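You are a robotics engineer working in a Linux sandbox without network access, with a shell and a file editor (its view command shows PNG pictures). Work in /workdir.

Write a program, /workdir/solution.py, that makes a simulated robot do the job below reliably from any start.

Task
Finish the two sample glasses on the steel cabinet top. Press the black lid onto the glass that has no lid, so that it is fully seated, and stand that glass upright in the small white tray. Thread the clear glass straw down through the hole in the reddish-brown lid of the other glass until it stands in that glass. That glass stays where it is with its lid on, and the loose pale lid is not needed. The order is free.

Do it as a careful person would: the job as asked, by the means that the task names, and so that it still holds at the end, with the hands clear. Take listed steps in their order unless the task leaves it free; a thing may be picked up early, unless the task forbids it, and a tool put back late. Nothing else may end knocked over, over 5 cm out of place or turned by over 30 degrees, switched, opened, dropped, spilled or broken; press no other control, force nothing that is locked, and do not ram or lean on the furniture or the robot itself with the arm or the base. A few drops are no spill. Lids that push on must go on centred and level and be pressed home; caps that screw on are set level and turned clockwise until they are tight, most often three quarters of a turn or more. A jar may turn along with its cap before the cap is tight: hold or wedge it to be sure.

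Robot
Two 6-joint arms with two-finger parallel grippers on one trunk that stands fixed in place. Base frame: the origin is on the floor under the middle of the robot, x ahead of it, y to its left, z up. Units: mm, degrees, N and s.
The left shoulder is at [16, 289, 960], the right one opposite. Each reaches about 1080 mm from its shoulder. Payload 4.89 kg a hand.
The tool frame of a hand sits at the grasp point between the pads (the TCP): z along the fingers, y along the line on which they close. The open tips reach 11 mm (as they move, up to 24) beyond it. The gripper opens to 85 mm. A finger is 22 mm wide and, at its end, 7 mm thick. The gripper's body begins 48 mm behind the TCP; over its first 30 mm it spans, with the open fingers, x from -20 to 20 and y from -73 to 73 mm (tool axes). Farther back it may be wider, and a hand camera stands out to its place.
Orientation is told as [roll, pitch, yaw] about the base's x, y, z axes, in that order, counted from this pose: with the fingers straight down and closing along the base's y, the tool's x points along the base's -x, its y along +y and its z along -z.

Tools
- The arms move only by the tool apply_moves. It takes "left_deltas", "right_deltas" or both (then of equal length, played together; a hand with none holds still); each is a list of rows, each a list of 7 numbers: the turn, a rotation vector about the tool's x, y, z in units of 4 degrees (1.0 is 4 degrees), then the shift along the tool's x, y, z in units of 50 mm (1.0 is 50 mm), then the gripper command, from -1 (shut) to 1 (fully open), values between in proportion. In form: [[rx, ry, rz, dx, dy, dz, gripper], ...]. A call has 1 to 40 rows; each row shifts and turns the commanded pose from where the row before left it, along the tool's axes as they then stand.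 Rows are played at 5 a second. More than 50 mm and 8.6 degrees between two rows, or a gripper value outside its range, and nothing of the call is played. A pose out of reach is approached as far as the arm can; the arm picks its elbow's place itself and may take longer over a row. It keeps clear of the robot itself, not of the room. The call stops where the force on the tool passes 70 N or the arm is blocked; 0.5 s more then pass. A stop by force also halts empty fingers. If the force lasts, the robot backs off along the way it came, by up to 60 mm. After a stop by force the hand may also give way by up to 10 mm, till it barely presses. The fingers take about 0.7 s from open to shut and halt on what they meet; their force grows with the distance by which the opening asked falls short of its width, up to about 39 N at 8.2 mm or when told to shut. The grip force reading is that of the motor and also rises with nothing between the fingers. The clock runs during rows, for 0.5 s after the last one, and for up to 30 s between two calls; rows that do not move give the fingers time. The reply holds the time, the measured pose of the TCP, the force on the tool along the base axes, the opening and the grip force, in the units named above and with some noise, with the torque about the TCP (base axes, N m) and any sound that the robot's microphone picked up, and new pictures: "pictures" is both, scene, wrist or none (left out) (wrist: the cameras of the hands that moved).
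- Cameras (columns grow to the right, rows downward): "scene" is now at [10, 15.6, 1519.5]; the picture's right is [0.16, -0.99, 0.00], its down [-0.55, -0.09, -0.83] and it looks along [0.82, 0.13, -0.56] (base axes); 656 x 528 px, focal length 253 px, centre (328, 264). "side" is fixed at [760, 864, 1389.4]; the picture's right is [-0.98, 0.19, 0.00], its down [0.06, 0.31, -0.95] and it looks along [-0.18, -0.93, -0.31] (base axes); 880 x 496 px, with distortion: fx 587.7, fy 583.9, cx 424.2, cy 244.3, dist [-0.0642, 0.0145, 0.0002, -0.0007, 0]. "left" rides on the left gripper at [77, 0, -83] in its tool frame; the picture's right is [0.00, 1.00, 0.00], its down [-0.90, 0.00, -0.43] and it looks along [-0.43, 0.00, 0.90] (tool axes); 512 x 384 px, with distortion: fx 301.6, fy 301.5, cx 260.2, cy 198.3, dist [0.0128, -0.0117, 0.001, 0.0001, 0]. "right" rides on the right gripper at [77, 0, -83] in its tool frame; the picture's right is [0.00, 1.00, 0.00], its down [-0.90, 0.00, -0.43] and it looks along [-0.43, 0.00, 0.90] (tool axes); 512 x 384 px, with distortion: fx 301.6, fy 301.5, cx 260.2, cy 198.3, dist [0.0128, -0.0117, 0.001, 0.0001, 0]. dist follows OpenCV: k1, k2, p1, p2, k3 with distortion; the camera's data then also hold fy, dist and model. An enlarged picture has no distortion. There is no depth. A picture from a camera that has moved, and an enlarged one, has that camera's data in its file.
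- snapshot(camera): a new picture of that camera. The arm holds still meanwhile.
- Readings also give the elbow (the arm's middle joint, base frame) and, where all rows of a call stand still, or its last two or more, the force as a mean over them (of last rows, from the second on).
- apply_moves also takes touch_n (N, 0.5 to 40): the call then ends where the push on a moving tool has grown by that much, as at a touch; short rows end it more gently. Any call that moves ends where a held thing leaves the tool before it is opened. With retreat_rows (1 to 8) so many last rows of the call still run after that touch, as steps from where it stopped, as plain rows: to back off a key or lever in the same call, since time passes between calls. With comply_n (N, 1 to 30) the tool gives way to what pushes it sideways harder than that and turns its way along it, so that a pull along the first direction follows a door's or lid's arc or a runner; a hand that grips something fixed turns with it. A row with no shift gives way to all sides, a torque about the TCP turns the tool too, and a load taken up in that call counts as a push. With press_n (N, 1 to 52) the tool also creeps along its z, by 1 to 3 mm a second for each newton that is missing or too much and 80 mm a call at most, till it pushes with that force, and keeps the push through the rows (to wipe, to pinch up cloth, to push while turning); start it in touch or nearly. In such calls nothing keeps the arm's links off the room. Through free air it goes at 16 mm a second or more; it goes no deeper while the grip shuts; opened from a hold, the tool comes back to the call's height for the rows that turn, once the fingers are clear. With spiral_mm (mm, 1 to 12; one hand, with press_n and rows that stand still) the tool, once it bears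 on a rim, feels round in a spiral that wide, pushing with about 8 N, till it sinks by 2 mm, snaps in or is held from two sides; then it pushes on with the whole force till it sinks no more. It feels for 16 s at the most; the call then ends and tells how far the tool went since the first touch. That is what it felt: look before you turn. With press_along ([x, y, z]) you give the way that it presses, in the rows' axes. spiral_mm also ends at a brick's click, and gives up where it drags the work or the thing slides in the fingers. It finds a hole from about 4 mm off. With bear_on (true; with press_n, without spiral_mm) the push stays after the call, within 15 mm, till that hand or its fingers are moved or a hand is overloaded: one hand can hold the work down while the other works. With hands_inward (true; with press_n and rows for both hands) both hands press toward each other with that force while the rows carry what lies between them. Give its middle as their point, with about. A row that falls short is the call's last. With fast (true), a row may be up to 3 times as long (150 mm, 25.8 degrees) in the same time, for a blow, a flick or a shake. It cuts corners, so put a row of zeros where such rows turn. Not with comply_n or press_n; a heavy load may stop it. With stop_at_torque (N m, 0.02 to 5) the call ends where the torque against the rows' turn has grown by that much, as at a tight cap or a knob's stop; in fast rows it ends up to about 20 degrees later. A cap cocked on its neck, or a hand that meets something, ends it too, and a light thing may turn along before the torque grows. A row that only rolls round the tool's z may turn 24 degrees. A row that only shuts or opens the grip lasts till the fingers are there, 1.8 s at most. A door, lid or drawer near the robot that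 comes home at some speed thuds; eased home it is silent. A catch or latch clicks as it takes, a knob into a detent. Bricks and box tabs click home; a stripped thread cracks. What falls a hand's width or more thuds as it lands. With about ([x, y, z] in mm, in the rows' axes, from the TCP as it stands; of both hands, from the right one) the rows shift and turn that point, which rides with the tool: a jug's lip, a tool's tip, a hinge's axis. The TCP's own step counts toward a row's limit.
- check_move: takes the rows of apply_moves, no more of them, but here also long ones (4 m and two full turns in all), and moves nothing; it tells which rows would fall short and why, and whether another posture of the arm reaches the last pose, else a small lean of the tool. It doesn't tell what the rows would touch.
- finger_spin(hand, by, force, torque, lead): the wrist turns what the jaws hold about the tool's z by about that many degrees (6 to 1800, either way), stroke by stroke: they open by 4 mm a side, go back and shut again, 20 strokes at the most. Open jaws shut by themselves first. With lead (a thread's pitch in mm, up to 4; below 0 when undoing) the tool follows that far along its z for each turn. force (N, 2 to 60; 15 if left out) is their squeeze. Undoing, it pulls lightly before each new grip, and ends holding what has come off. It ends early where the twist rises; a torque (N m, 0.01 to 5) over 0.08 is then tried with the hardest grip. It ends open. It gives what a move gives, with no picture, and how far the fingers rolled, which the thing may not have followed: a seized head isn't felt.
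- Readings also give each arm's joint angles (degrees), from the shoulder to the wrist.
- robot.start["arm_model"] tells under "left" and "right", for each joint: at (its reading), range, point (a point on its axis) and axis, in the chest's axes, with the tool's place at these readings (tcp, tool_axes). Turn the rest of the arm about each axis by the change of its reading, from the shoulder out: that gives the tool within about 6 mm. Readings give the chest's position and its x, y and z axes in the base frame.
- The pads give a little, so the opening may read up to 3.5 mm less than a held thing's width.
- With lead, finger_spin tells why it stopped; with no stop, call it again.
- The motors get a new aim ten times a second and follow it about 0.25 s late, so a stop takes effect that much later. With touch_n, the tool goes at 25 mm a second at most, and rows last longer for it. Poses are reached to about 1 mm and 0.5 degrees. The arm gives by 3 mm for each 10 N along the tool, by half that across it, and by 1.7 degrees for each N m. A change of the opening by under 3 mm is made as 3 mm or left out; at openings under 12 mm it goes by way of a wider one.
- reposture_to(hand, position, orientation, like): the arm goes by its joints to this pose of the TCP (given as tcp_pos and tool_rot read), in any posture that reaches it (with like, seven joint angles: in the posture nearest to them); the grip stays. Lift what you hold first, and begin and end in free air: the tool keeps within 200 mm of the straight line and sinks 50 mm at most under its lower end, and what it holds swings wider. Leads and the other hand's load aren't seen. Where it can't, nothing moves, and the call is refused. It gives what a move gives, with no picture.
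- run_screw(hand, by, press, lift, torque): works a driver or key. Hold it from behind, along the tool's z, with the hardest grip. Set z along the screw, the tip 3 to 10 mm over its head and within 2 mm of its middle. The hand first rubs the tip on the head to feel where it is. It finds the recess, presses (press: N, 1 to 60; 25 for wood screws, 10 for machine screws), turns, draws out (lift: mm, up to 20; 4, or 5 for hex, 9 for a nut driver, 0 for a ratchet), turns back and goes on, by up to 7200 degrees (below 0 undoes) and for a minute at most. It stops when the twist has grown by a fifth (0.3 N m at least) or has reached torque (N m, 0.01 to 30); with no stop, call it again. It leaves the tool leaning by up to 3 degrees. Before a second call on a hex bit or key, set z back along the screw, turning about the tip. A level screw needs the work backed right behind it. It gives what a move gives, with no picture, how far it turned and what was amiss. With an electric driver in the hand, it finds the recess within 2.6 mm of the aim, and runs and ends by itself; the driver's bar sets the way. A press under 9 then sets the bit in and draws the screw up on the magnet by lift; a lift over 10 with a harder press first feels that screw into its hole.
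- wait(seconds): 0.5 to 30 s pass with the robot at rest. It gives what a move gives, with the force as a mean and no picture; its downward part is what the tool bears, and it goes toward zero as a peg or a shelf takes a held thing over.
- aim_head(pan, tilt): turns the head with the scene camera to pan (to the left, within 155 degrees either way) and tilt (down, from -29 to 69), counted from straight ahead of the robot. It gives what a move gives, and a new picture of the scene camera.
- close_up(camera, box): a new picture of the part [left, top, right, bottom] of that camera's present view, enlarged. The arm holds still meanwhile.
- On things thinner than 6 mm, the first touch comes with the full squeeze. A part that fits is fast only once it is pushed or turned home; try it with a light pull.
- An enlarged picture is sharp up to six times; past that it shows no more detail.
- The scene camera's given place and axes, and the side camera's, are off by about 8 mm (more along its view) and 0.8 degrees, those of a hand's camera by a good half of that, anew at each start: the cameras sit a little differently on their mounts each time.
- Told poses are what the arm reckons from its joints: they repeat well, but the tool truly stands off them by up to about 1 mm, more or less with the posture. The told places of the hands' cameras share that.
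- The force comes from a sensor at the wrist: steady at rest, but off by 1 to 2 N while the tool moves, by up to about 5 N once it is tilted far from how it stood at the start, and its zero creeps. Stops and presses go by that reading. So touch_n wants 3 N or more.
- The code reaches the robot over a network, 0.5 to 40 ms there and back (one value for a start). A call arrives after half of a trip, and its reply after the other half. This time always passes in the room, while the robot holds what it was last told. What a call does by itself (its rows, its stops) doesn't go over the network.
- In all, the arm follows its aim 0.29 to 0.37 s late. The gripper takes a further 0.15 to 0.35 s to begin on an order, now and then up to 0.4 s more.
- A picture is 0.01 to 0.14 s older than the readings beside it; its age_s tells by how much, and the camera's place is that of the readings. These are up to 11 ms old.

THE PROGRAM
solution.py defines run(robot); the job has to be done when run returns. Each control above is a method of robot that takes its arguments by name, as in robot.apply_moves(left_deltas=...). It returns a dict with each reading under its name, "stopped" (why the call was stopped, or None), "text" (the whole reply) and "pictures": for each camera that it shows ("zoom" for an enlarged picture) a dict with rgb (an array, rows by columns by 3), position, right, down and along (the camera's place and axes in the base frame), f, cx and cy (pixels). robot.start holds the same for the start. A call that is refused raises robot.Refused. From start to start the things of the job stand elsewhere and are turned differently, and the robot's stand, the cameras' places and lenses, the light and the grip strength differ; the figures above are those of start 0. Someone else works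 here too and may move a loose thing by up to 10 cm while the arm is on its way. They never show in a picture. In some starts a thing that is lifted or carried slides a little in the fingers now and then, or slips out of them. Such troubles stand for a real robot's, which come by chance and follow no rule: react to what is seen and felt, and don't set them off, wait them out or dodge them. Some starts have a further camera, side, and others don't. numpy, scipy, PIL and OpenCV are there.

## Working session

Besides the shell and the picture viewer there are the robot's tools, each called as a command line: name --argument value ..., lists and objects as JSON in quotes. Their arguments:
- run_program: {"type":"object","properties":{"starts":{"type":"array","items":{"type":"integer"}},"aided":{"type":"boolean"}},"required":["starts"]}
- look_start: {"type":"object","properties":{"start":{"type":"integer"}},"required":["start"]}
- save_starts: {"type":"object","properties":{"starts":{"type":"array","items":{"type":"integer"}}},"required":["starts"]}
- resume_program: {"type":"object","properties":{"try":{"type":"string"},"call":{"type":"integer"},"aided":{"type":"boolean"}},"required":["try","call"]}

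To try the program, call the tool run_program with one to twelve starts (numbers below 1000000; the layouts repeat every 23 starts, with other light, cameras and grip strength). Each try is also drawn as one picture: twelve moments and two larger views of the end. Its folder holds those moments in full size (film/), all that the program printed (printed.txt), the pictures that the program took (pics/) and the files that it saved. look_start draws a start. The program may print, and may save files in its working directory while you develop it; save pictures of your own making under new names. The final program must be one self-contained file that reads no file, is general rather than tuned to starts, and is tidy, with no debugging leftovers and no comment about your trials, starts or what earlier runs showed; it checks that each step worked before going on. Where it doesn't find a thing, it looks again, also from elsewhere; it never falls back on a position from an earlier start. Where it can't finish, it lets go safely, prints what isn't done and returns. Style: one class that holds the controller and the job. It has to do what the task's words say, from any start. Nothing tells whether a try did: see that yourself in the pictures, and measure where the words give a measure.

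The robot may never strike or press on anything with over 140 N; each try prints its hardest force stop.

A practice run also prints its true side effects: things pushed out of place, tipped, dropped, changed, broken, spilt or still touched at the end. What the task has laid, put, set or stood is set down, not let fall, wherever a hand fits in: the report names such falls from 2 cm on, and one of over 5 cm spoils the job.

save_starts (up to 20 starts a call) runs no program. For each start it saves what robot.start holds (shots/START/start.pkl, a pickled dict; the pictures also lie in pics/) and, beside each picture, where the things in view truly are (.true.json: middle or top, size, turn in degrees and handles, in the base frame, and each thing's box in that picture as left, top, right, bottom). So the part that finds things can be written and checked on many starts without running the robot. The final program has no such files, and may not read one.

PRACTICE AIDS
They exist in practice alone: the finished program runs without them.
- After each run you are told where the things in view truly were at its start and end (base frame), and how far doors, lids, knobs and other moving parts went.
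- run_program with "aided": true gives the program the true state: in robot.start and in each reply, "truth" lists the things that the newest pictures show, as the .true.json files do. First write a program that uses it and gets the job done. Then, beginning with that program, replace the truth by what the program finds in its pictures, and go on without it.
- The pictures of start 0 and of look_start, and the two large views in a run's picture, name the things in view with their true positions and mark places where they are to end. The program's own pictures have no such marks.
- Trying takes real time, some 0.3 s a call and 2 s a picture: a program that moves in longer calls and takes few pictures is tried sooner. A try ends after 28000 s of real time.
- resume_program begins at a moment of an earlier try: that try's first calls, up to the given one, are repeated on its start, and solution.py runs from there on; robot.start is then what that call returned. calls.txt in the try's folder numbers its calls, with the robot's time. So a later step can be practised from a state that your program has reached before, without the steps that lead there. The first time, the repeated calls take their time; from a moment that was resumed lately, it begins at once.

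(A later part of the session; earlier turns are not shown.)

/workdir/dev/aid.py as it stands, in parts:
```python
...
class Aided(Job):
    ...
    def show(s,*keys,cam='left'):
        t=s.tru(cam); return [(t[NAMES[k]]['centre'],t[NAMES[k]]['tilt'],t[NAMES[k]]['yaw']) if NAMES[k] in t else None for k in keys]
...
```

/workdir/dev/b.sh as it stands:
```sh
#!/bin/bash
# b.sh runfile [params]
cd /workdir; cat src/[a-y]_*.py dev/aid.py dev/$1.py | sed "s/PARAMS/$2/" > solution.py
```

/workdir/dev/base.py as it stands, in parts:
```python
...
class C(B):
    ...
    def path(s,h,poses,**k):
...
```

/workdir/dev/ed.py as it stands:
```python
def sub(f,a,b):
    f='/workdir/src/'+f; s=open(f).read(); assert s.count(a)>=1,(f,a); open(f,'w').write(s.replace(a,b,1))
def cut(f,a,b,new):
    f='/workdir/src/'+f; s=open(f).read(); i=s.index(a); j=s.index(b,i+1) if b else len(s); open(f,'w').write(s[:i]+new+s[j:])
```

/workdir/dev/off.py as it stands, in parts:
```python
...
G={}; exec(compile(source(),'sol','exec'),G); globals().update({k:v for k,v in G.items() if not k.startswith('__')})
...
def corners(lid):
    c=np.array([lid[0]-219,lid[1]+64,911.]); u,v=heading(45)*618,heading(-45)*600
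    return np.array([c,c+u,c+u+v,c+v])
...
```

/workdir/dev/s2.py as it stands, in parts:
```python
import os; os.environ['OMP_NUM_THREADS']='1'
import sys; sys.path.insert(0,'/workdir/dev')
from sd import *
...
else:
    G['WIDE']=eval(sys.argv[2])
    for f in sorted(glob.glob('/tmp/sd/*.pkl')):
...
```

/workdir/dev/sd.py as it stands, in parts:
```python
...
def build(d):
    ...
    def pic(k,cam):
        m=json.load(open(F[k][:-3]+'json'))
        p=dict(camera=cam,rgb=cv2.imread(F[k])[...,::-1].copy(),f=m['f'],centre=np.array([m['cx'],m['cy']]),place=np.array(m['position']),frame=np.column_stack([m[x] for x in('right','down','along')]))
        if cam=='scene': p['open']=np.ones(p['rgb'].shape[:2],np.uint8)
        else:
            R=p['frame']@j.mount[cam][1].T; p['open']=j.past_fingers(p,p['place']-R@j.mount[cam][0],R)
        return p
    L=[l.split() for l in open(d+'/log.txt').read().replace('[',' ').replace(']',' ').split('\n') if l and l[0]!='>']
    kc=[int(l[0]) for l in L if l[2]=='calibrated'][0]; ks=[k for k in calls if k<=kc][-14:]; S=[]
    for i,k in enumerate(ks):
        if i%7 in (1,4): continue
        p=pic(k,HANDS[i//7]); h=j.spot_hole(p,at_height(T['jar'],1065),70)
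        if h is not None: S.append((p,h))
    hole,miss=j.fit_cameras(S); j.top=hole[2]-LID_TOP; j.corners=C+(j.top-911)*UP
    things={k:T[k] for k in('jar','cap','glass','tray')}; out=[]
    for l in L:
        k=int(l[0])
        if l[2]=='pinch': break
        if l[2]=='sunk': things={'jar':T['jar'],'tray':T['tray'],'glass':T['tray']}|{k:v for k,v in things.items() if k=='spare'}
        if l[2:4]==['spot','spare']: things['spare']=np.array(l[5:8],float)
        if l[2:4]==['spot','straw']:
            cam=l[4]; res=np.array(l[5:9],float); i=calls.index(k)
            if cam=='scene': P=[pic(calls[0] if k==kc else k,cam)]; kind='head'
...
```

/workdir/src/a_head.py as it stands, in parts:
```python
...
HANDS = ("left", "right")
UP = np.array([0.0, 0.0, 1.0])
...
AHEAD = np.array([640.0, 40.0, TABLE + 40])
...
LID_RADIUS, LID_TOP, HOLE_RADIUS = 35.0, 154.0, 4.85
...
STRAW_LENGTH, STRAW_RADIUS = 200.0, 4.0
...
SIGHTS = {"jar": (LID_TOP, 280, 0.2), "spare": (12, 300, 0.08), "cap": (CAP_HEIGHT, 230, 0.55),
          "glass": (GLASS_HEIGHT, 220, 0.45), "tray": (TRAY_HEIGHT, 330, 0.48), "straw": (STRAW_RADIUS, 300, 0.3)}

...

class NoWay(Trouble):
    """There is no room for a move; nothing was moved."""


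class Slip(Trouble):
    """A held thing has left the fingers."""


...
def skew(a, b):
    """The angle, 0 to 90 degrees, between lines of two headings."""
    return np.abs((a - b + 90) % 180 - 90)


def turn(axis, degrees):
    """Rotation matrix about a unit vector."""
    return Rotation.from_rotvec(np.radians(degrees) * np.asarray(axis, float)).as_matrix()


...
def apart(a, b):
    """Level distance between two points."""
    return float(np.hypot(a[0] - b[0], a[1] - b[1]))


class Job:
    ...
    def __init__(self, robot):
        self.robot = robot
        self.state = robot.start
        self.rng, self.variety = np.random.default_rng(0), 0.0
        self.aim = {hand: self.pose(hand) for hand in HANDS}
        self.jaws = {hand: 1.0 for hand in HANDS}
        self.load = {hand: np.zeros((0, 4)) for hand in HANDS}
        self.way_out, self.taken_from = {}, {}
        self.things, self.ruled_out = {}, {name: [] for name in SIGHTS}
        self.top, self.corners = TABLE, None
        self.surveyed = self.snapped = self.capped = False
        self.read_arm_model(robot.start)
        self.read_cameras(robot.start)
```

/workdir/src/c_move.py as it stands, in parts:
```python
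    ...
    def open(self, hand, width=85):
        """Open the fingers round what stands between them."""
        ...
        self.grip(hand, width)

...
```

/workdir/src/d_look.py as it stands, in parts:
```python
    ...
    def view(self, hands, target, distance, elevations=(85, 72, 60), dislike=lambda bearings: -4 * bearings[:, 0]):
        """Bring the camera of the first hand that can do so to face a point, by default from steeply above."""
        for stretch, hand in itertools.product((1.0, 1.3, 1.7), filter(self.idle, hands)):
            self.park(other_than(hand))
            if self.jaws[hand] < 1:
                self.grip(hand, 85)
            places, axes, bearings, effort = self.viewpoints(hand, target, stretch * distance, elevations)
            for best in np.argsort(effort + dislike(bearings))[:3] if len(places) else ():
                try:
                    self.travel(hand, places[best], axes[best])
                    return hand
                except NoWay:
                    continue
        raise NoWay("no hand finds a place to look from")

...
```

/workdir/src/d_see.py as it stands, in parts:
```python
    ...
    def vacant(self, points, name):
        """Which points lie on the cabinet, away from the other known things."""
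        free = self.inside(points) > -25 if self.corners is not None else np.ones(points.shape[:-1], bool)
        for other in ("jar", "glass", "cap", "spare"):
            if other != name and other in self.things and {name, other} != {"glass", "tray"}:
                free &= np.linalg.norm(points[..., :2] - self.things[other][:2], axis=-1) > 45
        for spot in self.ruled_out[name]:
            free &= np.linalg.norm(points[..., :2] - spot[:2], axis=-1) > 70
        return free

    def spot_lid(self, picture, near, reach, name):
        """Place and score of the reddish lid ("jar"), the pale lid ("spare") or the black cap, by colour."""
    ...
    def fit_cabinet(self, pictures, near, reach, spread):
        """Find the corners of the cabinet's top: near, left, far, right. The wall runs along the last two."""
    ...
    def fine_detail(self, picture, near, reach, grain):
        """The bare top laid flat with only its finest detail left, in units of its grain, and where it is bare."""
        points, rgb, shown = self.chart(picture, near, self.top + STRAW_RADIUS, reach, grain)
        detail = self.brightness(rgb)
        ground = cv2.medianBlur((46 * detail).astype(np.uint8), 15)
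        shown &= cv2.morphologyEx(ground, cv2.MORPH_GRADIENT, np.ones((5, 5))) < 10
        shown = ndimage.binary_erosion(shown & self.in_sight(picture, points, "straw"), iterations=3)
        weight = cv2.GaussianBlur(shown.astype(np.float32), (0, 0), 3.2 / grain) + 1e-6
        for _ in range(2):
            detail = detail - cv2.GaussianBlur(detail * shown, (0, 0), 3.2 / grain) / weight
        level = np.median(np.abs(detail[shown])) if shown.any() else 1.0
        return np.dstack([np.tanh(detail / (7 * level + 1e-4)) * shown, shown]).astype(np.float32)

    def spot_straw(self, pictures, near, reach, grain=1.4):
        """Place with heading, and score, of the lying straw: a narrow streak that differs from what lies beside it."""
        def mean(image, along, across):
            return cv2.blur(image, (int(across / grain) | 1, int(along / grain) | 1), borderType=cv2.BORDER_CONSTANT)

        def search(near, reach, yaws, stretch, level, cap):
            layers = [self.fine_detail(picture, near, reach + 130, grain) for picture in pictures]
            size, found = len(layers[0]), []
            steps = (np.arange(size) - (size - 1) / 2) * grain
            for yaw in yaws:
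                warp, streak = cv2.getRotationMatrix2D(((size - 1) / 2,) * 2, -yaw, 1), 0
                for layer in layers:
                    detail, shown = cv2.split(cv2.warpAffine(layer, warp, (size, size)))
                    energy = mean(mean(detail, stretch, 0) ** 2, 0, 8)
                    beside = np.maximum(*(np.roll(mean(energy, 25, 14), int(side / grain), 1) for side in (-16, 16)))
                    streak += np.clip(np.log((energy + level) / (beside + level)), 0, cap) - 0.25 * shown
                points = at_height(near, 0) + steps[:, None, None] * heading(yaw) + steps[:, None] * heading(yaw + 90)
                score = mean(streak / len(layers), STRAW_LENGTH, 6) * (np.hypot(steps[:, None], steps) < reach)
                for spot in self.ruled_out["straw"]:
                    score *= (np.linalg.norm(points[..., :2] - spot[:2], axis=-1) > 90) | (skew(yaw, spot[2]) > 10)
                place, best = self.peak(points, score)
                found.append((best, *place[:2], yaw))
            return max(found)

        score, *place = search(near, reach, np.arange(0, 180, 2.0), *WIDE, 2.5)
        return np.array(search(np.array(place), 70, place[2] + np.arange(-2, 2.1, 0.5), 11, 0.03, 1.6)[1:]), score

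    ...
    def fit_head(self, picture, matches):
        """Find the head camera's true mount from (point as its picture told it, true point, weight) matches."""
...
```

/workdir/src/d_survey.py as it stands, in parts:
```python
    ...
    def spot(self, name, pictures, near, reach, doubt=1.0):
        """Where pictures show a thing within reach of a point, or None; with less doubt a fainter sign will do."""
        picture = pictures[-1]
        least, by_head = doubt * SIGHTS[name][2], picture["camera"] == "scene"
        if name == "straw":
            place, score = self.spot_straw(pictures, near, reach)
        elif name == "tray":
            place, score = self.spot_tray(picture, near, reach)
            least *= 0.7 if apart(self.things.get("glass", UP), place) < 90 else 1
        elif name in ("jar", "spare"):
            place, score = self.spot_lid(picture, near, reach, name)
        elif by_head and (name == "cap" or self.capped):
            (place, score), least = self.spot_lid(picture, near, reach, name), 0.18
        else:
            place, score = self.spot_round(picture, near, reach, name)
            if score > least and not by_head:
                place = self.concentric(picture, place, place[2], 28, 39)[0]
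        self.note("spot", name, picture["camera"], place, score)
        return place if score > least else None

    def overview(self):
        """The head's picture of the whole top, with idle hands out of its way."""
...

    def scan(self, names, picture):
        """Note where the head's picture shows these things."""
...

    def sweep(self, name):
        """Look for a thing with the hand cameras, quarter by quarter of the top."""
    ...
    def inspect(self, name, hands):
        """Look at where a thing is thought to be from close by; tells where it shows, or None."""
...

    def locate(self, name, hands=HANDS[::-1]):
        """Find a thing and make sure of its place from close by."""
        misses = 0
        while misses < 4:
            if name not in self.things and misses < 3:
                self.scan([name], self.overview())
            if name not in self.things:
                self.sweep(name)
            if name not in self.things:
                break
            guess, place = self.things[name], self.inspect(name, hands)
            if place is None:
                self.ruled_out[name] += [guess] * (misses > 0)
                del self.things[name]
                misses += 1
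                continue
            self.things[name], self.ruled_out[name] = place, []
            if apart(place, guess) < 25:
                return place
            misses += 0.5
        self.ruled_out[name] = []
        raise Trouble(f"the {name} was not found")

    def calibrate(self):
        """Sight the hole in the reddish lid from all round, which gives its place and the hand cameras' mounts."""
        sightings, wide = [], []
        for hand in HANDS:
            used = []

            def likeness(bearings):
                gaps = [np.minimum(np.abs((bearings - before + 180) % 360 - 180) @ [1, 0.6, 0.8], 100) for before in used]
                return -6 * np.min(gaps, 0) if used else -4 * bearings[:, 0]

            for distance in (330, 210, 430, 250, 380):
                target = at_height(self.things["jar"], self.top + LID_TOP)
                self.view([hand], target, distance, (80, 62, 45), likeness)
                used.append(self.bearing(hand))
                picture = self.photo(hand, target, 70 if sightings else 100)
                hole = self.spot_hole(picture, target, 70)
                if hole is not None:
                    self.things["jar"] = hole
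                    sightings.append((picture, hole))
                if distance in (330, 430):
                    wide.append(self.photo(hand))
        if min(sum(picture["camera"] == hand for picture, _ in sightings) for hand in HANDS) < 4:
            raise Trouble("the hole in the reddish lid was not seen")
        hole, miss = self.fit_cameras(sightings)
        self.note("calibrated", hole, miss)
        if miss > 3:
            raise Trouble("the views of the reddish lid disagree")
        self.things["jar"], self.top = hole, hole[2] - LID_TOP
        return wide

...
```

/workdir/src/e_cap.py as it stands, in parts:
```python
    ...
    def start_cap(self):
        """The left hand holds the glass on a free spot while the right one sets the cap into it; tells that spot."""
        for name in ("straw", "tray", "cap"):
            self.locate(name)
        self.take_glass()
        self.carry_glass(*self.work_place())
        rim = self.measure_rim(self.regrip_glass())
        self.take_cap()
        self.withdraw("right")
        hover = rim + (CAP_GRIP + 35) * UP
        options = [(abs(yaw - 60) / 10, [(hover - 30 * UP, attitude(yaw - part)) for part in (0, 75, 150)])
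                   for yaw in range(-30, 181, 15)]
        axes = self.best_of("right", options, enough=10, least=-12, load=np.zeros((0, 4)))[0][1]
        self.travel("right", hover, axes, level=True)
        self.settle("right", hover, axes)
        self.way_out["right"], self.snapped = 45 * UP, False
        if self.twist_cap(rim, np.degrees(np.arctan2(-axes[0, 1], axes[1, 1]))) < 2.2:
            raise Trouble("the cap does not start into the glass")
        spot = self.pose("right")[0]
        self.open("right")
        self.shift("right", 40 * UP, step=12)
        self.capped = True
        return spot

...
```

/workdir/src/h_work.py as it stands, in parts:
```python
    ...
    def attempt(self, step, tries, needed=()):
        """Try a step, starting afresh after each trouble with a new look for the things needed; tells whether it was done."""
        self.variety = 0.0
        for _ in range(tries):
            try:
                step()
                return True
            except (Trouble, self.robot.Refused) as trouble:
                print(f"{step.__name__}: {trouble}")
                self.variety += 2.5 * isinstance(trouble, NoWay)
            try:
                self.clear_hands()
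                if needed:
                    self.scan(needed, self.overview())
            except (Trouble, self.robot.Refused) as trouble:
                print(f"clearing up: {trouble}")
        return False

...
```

```bash
cd /workdir; python - <<'EOF'
s=open('dev/sd.py').read()
s=s.replace("j.top=hole[2]-LID_TOP; j.corners=C+(j.top-911)*UP\n","""hp=pic(calls[0],'scene'); j.fit_cabinet([hp],np.array([*AHEAD[:2],45]),200,20); told=j.corners.copy()
    j.top=hole[2]-LID_TOP; j.corners=C+(j.top-911)*UP; lid=hole-2*UP
    j.fit_head(hp,[(a,b,.15) for a,b in zip(told,j.corners)]+[(j.spot_lid(hp,lid,70,'jar')[0],lid,.5)])
""")
open('dev/sd.py','w').write(s)
s=open('dev/s2.py').read()
s=s.replace("G['WIDE']=eval(sys.argv[2])","G['WIDE']=eval(sys.argv[2]); G['SIG']=float(sys.argv[3])")
open('dev/s2.py','w').write(s)
EOF
sed -i 's#3.2 / grain#SIG / grain#' src/d_see.py
python dev/sd.py 111 115 118 > /dev/null & python dev/sd.py 119 121 >/dev/null; wait
python dev/s2.py head '(25,.04)' 2.6 > /tmp/f1.txt & python dev/s2.py head '(30,.012)' 3.2 > /tmp/f2.txt; wait; paste <(cut -c1-95 /tmp/f1.txt | awk '{printf "%-60s\n",$0}') <(cut -d' ' -f2- /tmp/f2.txt) | grep -e '-[0-9]'; grep -c 'start[0-9]* h+' /tmp/f1.txt /tmp/f2.txt
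```

```text
111_start13 h-0.68(162) h-0.61(162)                         	h-1.08(162) h-1.05(162)
111_start2 h-0.56(161) h+0.60                               	h-0.97(162) h+0.97
115_start0 h-0.20(110) h-0.15(163) s+0.90                   	h+0.46 h+0.56 s+1.51
118_start0 h+0.21 h-0.19(-28) s+0.97                        	h+0.69 h+0.45 s+1.57
118_start59 h-0.66(165) h-0.58(165)                         	h-1.02(165) h-0.93(165)
119_start68 h-0.70(164) h-0.69(164)                         	h+1.23 h+1.21
119_start71 h-0.49(160) h+0.38                              	h-0.81(160) h-0.63(161)
121_start78 h+0.16 h-0.06(-27) s-0.31(161) s-0.33(162) s-0.34(161) s-0.11(257) s-0.14(97)	h+0.78 h+0.44 s-0.68(161) s-0.67(161) s-0.68(162) s-0.55(257) s-0.52(97)
121_start81 h+0.17 h+0.08 s+0.27 s-0.09(20) s-0.07(212) s+0.95	h+0.75 h+0.60 s+0.85 s-0.33(20) s-0.33(139) s+1.49
121_start82 h-0.73(165) h-0.62(165)                         	h-1.08(166) h-1.01(165)
/tmp/f1.txt:35
/tmp/f2.txt:37
```

```bash
cd /workdir; dev/lg.sh 121 'twist' 200 | grep -A1 -E '76|77|78|81|82'; cat > /tmp/e.py <<'EOF'
import sys; sys.path.insert(0,'/workdir/dev')
from ed import *
sub('d_see.py','SIG / grain','3.2 / grain'); sub('d_see.py','SIG / grain','3.2 / grain')
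sub('d_see.py','*WIDE, 2.5)','30, 0.008, 2.5)')
sub('d_see.py','''                for spot in self.ruled_out["straw"]:
                    score *= (np.linalg.norm(points[..., :2] - spot[:2], axis=-1) > 90) | (skew(yaw, spot[2]) > 10)
''','''                for spot in self.ruled_out:
                    on_line = (np.abs((points - spot)[..., :2] @ turn(UP, spot[2])[:2, :2]) < [140, 35]).all(-1)
                    score *= ~on_line | (skew(yaw, spot[2]) > 10)
''')
sub('d_see.py','for spot in self.ruled_out[name]:','for spot in self.ruled_out:')
sub('a_head.py','self.things, self.ruled_out = {}, {name: [] for name in SIGHTS}','self.things, self.ruled_out = {}, []')
sub('a_head.py','"straw": (STRAW_RADIUS, 300, 0.3)','"straw": (STRAW_RADIUS, 300, 0.62)')
sub('a_head.py','''class NoWay(Trouble):
    """There is no room for a move; nothing was moved."""
''','''class NoWay(Trouble):
    """There is no room for a move; nothing was moved."""


class Lost(Trouble):
    """A thing does not show."""
''')
sub('d_survey.py','''            place, score = self.spot_straw(pictures, near, reach)
''','''            place, score = self.spot_straw(pictures, near, reach)
            least *= 0.7 if len(pictures) == 1 else 1
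''')
cut('d_survey.py','    def locate','    def calibrate','''    def seek(self, name, ruled_out):
        """Look over the top for a thing, away from the spots ruled out: with the head at first, else with the hands."""
        self.ruled_out = ruled_out
        try:
            if len(ruled_out) < 3:
                self.scan([name], self.overview())
            if name not in self.things:
                self.sweep(name)
        finally:
            self.ruled_out = []

    def locate(self, name, hands=HANDS[::-1]):
        """Find a thing and make sure of its place from close by."""
        misses = []
        for _ in range(7):
            if name not in self.things:
                self.seek(name, misses[1:])
            if name not in self.things:
                break
            guess, place = self.things[name], self.inspect(name, hands)
            if place is None:
                misses.append(self.things.pop(name))
                continue
            self.things[name] = place
            if apart(place, guess) < 25:
                return place
        raise Lost(f"the {name} was not found")

''')
sub('d_look.py','''            for best in np.argsort(effort + dislike(bearings))[:3] if len(places) else ():''','''            effort += self.rng.normal(0, 20 * self.variety, len(effort))
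            for best in np.argsort(effort + dislike(bearings))[:3] if len(places) else ():''')
sub('h_work.py','isinstance(trouble, NoWay)','isinstance(trouble, (NoWay, Lost))')
EOF
python /tmp/e.py; grep -n "ruled_out" src/*.py
```

```text
137 276s twist 0.2 -0.3 -0.5 -0.8 -0.7 -0.6 -0.7 -0.9 -1.1 -1.5 -1.6 -1.8 -1.9 -2.2 -2.4 [-0.04  8.11  0.  ]
== 121_start75
--
== 121_start76
155 303s twist 0.6 0.5 0.3 0.6 0.6 0.2 0.3 0.3 0.2 0.2 0.1 -0.4 -0.5 -0.5 -0.4 -0.3 -0.3 -0.4 -0.3 -0.6 -0.6 [-4.03 -1.73  0.  ]
== 121_start77
147 282s twist 0.3 0.3 0.1 -0.3 -0.5 -0.6 -0.6 -0.3 -0.3 -0.3 -0.3 -0.4 -0.6 -0.6 -0.5 -0.7 -0.7 -0.8 -0.9 -0.9 -1.2 [-7.36 -4.24  0.  ]
== 121_start78
209 381s twist 0.3 -0.0 -0.1 -0.2 -0.1 -0.2 -0.3 -0.5 -0.8 -0.9 -0.9 -1.0 -1.1 -1.2 -1.4 -1.6 -1.9 [-2.41  8.54  0.  ]
== 121_start79
--
== 121_start81
158 292s twist 1.0 0.5 0.4 0.2 -0.2 -0.2 -0.2 -0.2 -0.3 -0.4 -0.3 -0.2 -0.1 -0.1 -0.5 -1.1 [-0.42  3.65  0.  ]
== 121_start82
165 303s twist 0.7 0.6 0.5 0.2 0.0 0.0 0.0 0.0 0.1 0.0 0.0 0.0 -0.1 -0.6 -1.0 -1.4 [-1.69  6.5   0.  ]
src/a_head.py:108:        self.things, self.ruled_out = {}, []
src/d_see.py:90:        for spot in self.ruled_out:
src/d_see.py:240:                for spot in self.ruled_out:
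src/d_survey.py:67:    def seek(self, name, ruled_out):
src/d_survey.py:69:        self.ruled_out = ruled_out
src/d_survey.py:71:            if len(ruled_out) < 3:
src/d_survey.py:76:            self.ruled_out = []
```

```bash
cd /workdir; sed -i 's/axes\[1, 1\]))) < 2.2:/axes[1, 1]))) < 1.9:/' src/e_cap.py; grep -c '< 1.9:' src/e_cap.py; python dev/fake.py '[2,148,209]'; dev/b.sh full
```

```text
1
2 6s rows 966 Done.
148 7s rows 1163 thread_straw: there was no room to take the straw by an end | Done.
209 16s rows 1474 cap_glass: the right hand finds no room to work | Done.
```

run_program --starts '[78,84,85,86,87,88,89,90,91,92,93,94]'

```text
start 78: the program ran to its end; ended at 527 s after 303 calls; force stops 0; side effects: none; picture: runs/122_start78/film.png
truly, at the start (base frame, mm): drinking glass middle [586.0, 234.0, 985.0], turned 48.0 degrees; white weighing tray top [708.0, 304.0, 913.0], turned 20.0 degrees; glass straw middle [645.0, -246.0, 915.0], turned -40.0 degrees; dark-lidded drinking glass middle [734.0, -27.0, 985.0], turned -11.0 degrees; black plastic lid middle [460.0, -35.0, 927.0], turned -45.0 degrees; dark bamboo lid middle [734.0, -27.0, 1058.0], turned -11.0 degrees
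truly, at the end (base frame, mm): drinking glass middle [710.0, 304.0, 989.0], turned -21.0 degrees; white weighing tray top [708.0, 304.0, 913.0], turned 20.0 degrees; glass straw middle [735.0, -25.0, 1015.0], turned 100.0 degrees; dark-lidded drinking glass middle [735.0, -26.0, 985.0], turned -11.0 degrees
truly, parts that move: top supply cabinet drawer slides from 0 (shut) to 475 (open) mm: 0 at the start, 0 to 0 on the way, 0 at the end; second supply cabinet drawer slides from 0 (shut) to 475 (open) mm: 0 at the start, 0 to 0 on the way, 0 at the end
thread_straw: the straw slipped out of the right hand
Done.

start 84: the program ran to its end; ended at 561 s after 312 calls; force stops 0; side effects: none; picture: runs/122_start84/film.png
truly, at the start (base frame, mm): drinking glass middle [816.0, 167.0, 985.0], turned -52.0 degrees; white weighing tray top [668.0, 246.0, 913.0], turned -64.0 degrees; glass straw middle [605.0, -73.0, 915.0], turned -43.0 degrees; dark-lidded drinking glass middle [770.0, -182.0, 985.0], turned -1.0 degrees; black plastic lid middle [460.0, -35.0, 927.0], turned -45.0 degrees; dark bamboo lid middle [770.0, -182.0, 1058.0], turned -1.0 degrees; weighing tray middle [668.0, 246.0, 917.0], turned -64.0 degrees
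truly, at the end (base frame, mm): drinking glass middle [669.0, 244.0, 989.0], turned -108.0 degrees; white weighing tray top [667.0, 246.0, 913.0], turned -64.0 degrees; glass straw middle [772.0, -182.0, 1015.0], turned 82.0 degrees; dark-lidded drinking glass middle [771.0, -182.0, 985.0], turned -1.0 degrees; black plastic lid middle [669.0, 244.0, 1070.0], turned -53.0 degrees
truly, parts that move: top supply cabinet drawer slides from 0 (shut) to 475 (open) mm: 0 at the start, 0 to 0 on the way, 0 at the end; second supply cabinet drawer slides from 0 (shut) to 475 (open) mm: 0 at the start, 0 to 0 on the way, 0 at the end
Done.

start 85: the program ran to its end; ended at 914 s after 520 calls; force stops 0; side effects: none; picture: runs/122_start85/film.png
truly, at the start (base frame, mm): drinking glass middle [575.0, 190.0, 985.0], turned 117.0 degrees; white weighing tray top [824.0, 209.0, 913.0], turned -38.0 degrees; glass straw middle [682.0, -187.0, 915.0], turned 73.0 degrees; dark-lidded drinking glass middle [731.0, 98.0, 985.0], turned 151.0 degrees; black plastic lid middle [460.0, 35.0, 927.0], turned -45.0 degrees; dark bamboo lid middle [731.0, 98.0, 1058.0], turned 151.0 degrees
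truly, at the end (base frame, mm): drinking glass middle [827.0, 208.0, 989.0], turned 82.0 degrees; white weighing tray top [824.0, 209.0, 913.0], turned -38.0 degrees; glass straw middle [628.0, -146.0, 915.0], turned 74.0 degrees; dark-lidded drinking glass middle [731.0, 98.0, 985.0], turned 151.0 degrees
truly, parts that move: top supply cabinet drawer slides from 0 (shut) to 475 (open) mm: 0 at the start, 0 to 0 on the way, 0 at the end; second supply cabinet drawer slides from 0 (shut) to 475 (open) mm: 0 at the start, 0 to 0 on the way, 0 at the end
cap_glass: the straw was not found
thread_straw: the straw was not found
thread_straw: no hand has room to pinch the straw
thread_straw: no hand has room to pinch the straw
thread_straw: no hand has room to pinch the straw
thread_straw: no hand has room to pinch the straw
thread_straw: no hand has room to pinch the straw
thread_straw: no hand has room to pinch the straw
thread_straw: the left hand missed the straw
Not done: the straw is not threaded.

start 86: the program ran to its end; ended at 580 s after 355 calls; force stops 0; side effects: none; picture: runs/122_start86/film.png
truly, at the start (base frame, mm): drinking glass middle [635.0, -14.0, 985.0], turned 103.0 degrees; white weighing tray top [580.0, 174.0, 913.0], turned -111.0 degrees; glass straw middle [540.0, -236.0, 915.0], turned -51.0 degrees; dark-lidded drinking glass middle [861.0, 11.0, 985.0], turned -157.0 degrees; weighing tray middle [580.0, 174.0, 917.0], turned -111.0 degrees; black plastic lid middle [495.0, -71.0, 927.0], turned -45.0 degrees
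truly, at the end (base frame, mm): drinking glass middle [581.0, 173.0, 989.0], turned 22.0 degrees; white weighing tray top [580.0, 174.0, 913.0], turned -111.0 degrees; glass straw middle [860.0, 11.0, 1015.0], turned 20.0 degrees; dark-lidded drinking glass middle [860.0, 11.0, 985.0], turned -157.0 degrees; black plastic lid middle [581.0, 173.0, 1070.0], turned -54.0 degrees
truly, parts that move: top supply cabinet drawer slides from 0 (shut) to 475 (open) mm: 0 at the start, 0 to 0 on the way, 0 at the end; second supply cabinet drawer slides from 0 (shut) to 475 (open) mm: 0 at the start, 0 to 0 on the way, 0 at the end
cap_glass: the glass's rim was not seen
Done.

start 87: the program ran to its end; ended at 516 s after 310 calls; force stops 0; side effects: none; picture: runs/122_start87/film.png
truly, at the start (base frame, mm): drinking glass middle [339.0, 8.0, 985.0], turned -115.0 degrees; white weighing tray top [793.0, 247.0, 913.0], turned 84.0 degrees; glass straw middle [559.0, -189.0, 915.0], turned -29.0 degrees; dark-lidded drinking glass middle [747.0, -135.0, 985.0], turned 172.0 degrees; black plastic lid middle [460.0, -35.0, 927.0], turned -45.0 degrees
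truly, at the end (base frame, mm): drinking glass middle [794.0, 246.0, 989.0], turned -144.0 degrees; white weighing tray top [793.0, 247.0, 913.0], turned 84.0 degrees; glass straw middle [747.0, -135.0, 1015.0], turned -159.0 degrees; dark-lidded drinking glass middle [747.0, -135.0, 985.0], turned 172.0 degrees
truly, parts that move: top supply cabinet drawer slides from 0 (shut) to 475 (open) mm: 0 at the start, 0 to 0 on the way, 0 at the end; second supply cabinet drawer slides from 0 (shut) to 475 (open) mm: 0 at the start, 0 to 0 on the way, 0 at the end
thread_straw: the right hand missed the straw
Done.

start 88: the program ran to its end; ended at 503 s after 289 calls; force stops 0; side effects: none; picture: runs/122_start88/film.png
truly, at the start (base frame, mm): drinking glass middle [571.0, 93.0, 985.0], turned 119.0 degrees; white weighing tray top [912.0, 157.0, 913.0], turned -85.0 degrees; glass straw middle [637.0, -218.0, 915.0], turned -140.0 degrees; dark-lidded drinking glass middle [737.0, -89.0, 985.0], turned 4.0 degrees; black plastic lid middle [460.0, -35.0, 927.0], turned -45.0 degrees; dark bamboo lid middle [737.0, -89.0, 1058.0], turned 4.0 degrees
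truly, at the end (base frame, mm): drinking glass middle [914.0, 156.0, 989.0], turned 112.0 degrees; white weighing tray top [912.0, 157.0, 913.0], turned -85.0 degrees; glass straw middle [738.0, -87.0, 1015.0], turned -138.0 degrees; dark-lidded drinking glass middle [738.0, -88.0, 985.0], turned 4.0 degrees
truly, parts that move: top supply cabinet drawer slides from 0 (shut) to 475 (open) mm: 0 at the start, 0 to 0 on the way, 0 at the end; second supply cabinet drawer slides from 0 (shut) to 475 (open) mm: 0 at the start, 0 to 0 on the way, 0 at the end
Done.

start 89: the program ran to its end; ended at 601 s after 339 calls; force stops 0; side effects: none; picture: runs/122_start89/film.png
truly, at the start (base frame, mm): drinking glass middle [718.0, -88.0, 985.0], turned -121.0 degrees; white weighing tray top [800.0, 149.0, 913.0], turned -4.0 degrees; glass straw middle [535.0, -221.0, 915.0], turned 148.0 degrees; dark-lidded drinking glass middle [785.0, -153.0, 985.0], turned -46.0 degrees; black plastic lid middle [424.0, 0.0, 927.0], turned -45.0 degrees
truly, at the end (base frame, mm): drinking glass middle [801.0, 148.0, 989.0], turned -119.0 degrees; white weighing tray top [800.0, 149.0, 913.0], turned -4.0 degrees; glass straw middle [785.0, -153.0, 1015.0], turned -162.0 degrees; dark-lidded drinking glass middle [784.0, -152.0, 985.0], turned -46.0 degrees
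truly, parts that move: top supply cabinet drawer slides from 0 (shut) to 475 (open) mm: 0 at the start, 0 to 0 on the way, 0 at the end; second supply cabinet drawer slides from 0 (shut) to 475 (open) mm: 0 at the start, 0 to 0 on the way, 0 at the end
thread_straw: the straw slipped out of the left hand
Done.

start 90: the program ran to its end; ended at 537 s after 333 calls; force stops 0; side effects: none; picture: runs/122_start90/film.png
truly, at the start (base frame, mm): drinking glass middle [753.0, -173.0, 985.0], turned 50.0 degrees; white weighing tray top [636.0, 116.0, 913.0], turned -124.0 degrees; glass straw middle [564.0, -220.0, 915.0], turned 163.0 degrees; dark-lidded drinking glass middle [786.0, -31.0, 985.0], turned 165.0 degrees; black plastic lid middle [495.0, -71.0, 927.0], turned -45.0 degrees
truly, at the end (base frame, mm): drinking glass middle [639.0, 115.0, 989.0], turned -16.0 degrees; white weighing tray top [636.0, 116.0, 913.0], turned -124.0 degrees; glass straw middle [787.0, -31.0, 1015.0], turned 42.0 degrees; dark-lidded drinking glass middle [785.0, -33.0, 985.0], turned 165.0 degrees; black plastic lid middle [639.0, 115.0, 1070.0], turned 109.0 degrees
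truly, parts that move: top supply cabinet drawer slides from 0 (shut) to 475 (open) mm: 0 at the start, 0 to 0 on the way, 0 at the end; second supply cabinet drawer slides from 0 (shut) to 475 (open) mm: 0 at the start, 0 to 0 on the way, 0 at the end
Done.

start 91: the program ran to its end; ended at 520 s after 290 calls; force stops 0; side effects: none; picture: runs/122_start91/film.png
truly, at the start (base frame, mm): drinking glass middle [669.0, 269.0, 985.0], turned 41.0 degrees; white weighing tray top [824.0, 116.0, 913.0], turned 84.0 degrees; glass straw middle [612.0, -54.0, 915.0], turned 143.0 degrees; dark-lidded drinking glass middle [657.0, -239.0, 985.0], turned 86.0 degrees; black plastic lid middle [424.0, 0.0, 927.0], turned -45.0 degrees; dark bamboo lid middle [657.0, -239.0, 1058.0], turned 86.0 degrees
truly, at the end (base frame, mm): drinking glass middle [823.0, 115.0, 989.0], turned -14.0 degrees; white weighing tray top [824.0, 116.0, 913.0], turned 84.0 degrees; glass straw middle [657.0, -240.0, 1015.0], turned 17.0 degrees; dark-lidded drinking glass middle [657.0, -240.0, 985.0], turned 86.0 degrees; dark bamboo lid middle [657.0, -240.0, 1058.0], turned 86.0 degrees
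truly, parts that move: top supply cabinet drawer slides from 0 (shut) to 475 (open) mm: 0 at the start, 0 to 0 on the way, 0 at the end; second supply cabinet drawer slides from 0 (shut) to 475 (open) mm: 0 at the start, 0 to 0 on the way, 0 at the end
Done.

start 92: the program ran to its end; ended at 520 s after 289 calls; force stops 0; side effects: none; picture: runs/122_start92/film.png
truly, at the start (base frame, mm): drinking glass middle [620.0, 218.0, 985.0], turned 93.0 degrees; white weighing tray top [831.0, 170.0, 913.0], turned -104.0 degrees; glass straw middle [578.0, -61.0, 915.0], turned 103.0 degrees; dark-lidded drinking glass middle [711.0, -165.0, 985.0], turned -178.0 degrees; black plastic lid middle [460.0, 35.0, 927.0], turned -45.0 degrees; dark bamboo lid middle [711.0, -165.0, 1058.0], turned -178.0 degrees
truly, at the end (base frame, mm): drinking glass middle [834.0, 170.0, 989.0], turned 21.0 degrees; white weighing tray top [831.0, 170.0, 913.0], turned -104.0 degrees; glass straw middle [711.0, -165.0, 1015.0], turned -16.0 degrees; dark-lidded drinking glass middle [711.0, -165.0, 985.0], turned -178.0 degrees
truly, parts that move: top supply cabinet drawer slides from 0 (shut) to 475 (open) mm: 0 at the start, 0 to 0 on the way, 0 at the end; second supply cabinet drawer slides from 0 (shut) to 475 (open) mm: 0 at the start, 0 to 0 on the way, 0 at the end
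Done.

start 93: the program ran to its end; ended at 654 s after 368 calls; force stops 0; side effects: none; picture: runs/122_start93/film.png
truly, at the start (base frame, mm): drinking glass middle [501.0, 147.0, 985.0], turned 151.0 degrees; white weighing tray top [655.0, -12.0, 913.0], turned 43.0 degrees; glass straw middle [595.0, -148.0, 915.0], turned 164.0 degrees; dark-lidded drinking glass middle [821.0, -176.0, 985.0], turned -171.0 degrees; black plastic lid middle [495.0, 0.0, 927.0], turned -45.0 degrees; dark bamboo lid middle [821.0, -176.0, 1058.0], turned -171.0 degrees; weighing tray middle [655.0, -12.0, 917.0], turned 43.0 degrees
truly, at the end (base frame, mm): drinking glass middle [658.0, -13.0, 989.0], turned 118.0 degrees; white weighing tray top [655.0, -12.0, 913.0], turned 43.0 degrees; glass straw middle [822.0, -176.0, 1015.0], turned -153.0 degrees; dark-lidded drinking glass middle [822.0, -176.0, 985.0], turned -172.0 degrees
truly, parts that move: top supply cabinet drawer slides from 0 (shut) to 475 (open) mm: 0 at the start, 0 to 0 on the way, 0 at the end; second supply cabinet drawer slides from 0 (shut) to 475 (open) mm: 0 at the start, 0 to 0 on the way, 0 at the end
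thread_straw: the straw slipped out of the right hand
thread_straw: the right hand missed the straw
Done.

start 94: the program ran to its end; ended at 546 s after 328 calls; force stops 0; side effects: none; picture: runs/122_start94/film.png
truly, at the start (base frame, mm): drinking glass middle [619.0, 246.0, 985.0], turned -163.0 degrees; white weighing tray top [831.0, 127.0, 913.0], turned -123.0 degrees; glass straw middle [729.0, -267.0, 915.0], turned 62.0 degrees; dark-lidded drinking glass middle [697.0, -137.0, 985.0], turned 101.0 degrees; dark bamboo lid middle [697.0, -137.0, 1058.0], turned 101.0 degrees; black plastic lid middle [530.0, -35.0, 927.0], turned -45.0 degrees
truly, at the end (base frame, mm): drinking glass middle [834.0, 126.0, 989.0], turned 165.0 degrees; white weighing tray top [831.0, 127.0, 913.0], turned -123.0 degrees; glass straw middle [699.0, -136.0, 1015.0], turned 146.0 degrees; dark-lidded drinking glass middle [699.0, -137.0, 985.0], turned 101.0 degrees
truly, parts that move: top supply cabinet drawer slides from 0 (shut) to 475 (open) mm: 0 at the start, 0 to 0 on the way, 0 at the end; second supply cabinet drawer slides from 0 (shut) to 475 (open) mm: 0 at the start, 0 to 0 on the way, 0 at the end
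Done.
```

```bash
cd /workdir && ls && wc -l src/*.py && grep -E 'straw|>>' runs/122_start85/log.txt | cut -c1-220 | head -100
```

```text
dev
pics
runs
shots
solution.py
src
start0
  113 src/a_head.py
  132 src/b_kin.py
  190 src/c_move.py
   87 src/d_look.py
  298 src/d_see.py
  142 src/d_survey.py
  321 src/e_cap.py
  203 src/g_straw.py
   60 src/h_work.py
 1546 total
 47 64s spot straw scene [ 692.44 -184.35   74.5 ] 1.41
 60 91s spot straw right [ 767.5  -211.14   45.5 ] 1.44
 66 96s spot straw right [ 685.83 -190.57   74.  ] 1.43
 72 107s spot straw right [ 772.73 -204.99   44.5 ] 0.96
 78 113s spot straw right [ 686.59 -188.43   73.5 ] 1.38
 84 124s spot straw right [ 800.32 -177.97   46.5 ] 0.96
 90 129s spot straw right [ 687.84 -188.52   74.  ] 1.3
 96 139s spot straw right [ 772.93 -205.57   45.5 ] 0.98
>> cap_glass: the straw was not found
106 158s spot straw right [ 756.41 -226.92   45.5 ] 1.95
112 164s spot straw right [ 743.28 -240.92   45.5 ] 1.75
296 522s spot straw right [ 684.51 -191.72   74.5 ] 1.29
302 532s spot straw right [ 759.99 -219.43   46.  ] 1.04
309 538s spot straw right [ 685.73 -191.05   74.  ] 1.2
315 548s spot straw right [ 776.55 -201.6    45.  ] 1.04
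321 553s spot straw right [ 686.71 -188.27   73.5 ] 1.34
327 564s spot straw right [ 773.04 -205.84   46.  ] 1.14
333 570s spot straw right [ 686.3  -189.43   73.5 ] 1.36
>> thread_straw: the straw was not found
336 576s spot straw scene [ 690.92 -189.15   74.5 ] 1.26
346 591s spot straw right [ 762.61 -217.02   46.  ] 1.21
352 597s spot straw right [ 685.83 -190.72   74.  ] 1.39
358 606s spot straw right [ 784.39 -194.28   46.  ] 1.1
364 611s spot straw right [ 812.36 -169.8    45.  ] 1.21
371 626s spot straw right [ 779.72 -204.53   46.  ] 1.32
377 632s spot straw right [ 753.72 -229.94   45.5 ] 1.78
383 650s spot straw right [ 745.73 -238.22   45.5 ] 1.91
>> thread_straw: no hand has room to pinch the straw
386 657s spot straw scene [ 692.72 -182.49   74.5 ] 1.26
395 677s spot straw right [ 795.38 -183.51   46.  ] 1.88
402 692s spot straw right [ 783.5  -200.41   45.5 ] 1.73
>> thread_straw: no hand has room to pinch the straw
405 698s spot straw scene [ 691.12 -188.47   74.5 ] 1.22
414 730s spot straw right [ 767.12 -212.78   46.  ] 1.17
420 738s spot straw right [ 807.89 -174.47   46.  ] 1.68
426 746s spot straw right [ 783.53 -200.83   45.5 ] 1.93
433 761s spot straw right [ 771.22 -211.54   46.  ] 1.73
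>> thread_straw: no hand has room to pinch the straw
437 768s spot straw scene [ 692.24 -183.25   74.5 ] 1.28
447 786s spot straw right [ 763.5  -215.81   45.5 ] 1.52
453 795s spot straw right [ 746.64 -237.33   45.5 ] 1.69
459 803s spot straw right [ 745.19 -237.98   45.5 ] 2.0
>> thread_straw: no hand has room to pinch the straw
462 808s spot straw scene [ 691.11 -188.37   74.5 ] 1.17
471 819s spot straw right [ 749.96 -230.49   45.5 ] 2.08
477 827s spot straw right [ 747.17 -235.88   45.5 ] 1.96
>> thread_straw: no hand has room to pinch the straw
480 832s spot straw scene [ 692.56 -183.5    74.  ] 1.27
489 847s spot straw right [ 747.51 -233.8    45.5 ] 1.98
495 859s spot straw right [ 743.2  -240.54   45.5 ] 1.88
>> thread_straw: no hand has room to pinch the straw
498 864s spot straw scene [ 692.31 -182.94   75.  ] 1.17
507 884s spot straw right [ 682.75 -189.81   74.  ] 1.24
>> thread_straw: the left hand missed the straw
520 914s spot straw scene [ 637.95 -145.2    75.  ] 1.51
>> Not done: the straw is not threaded.
```

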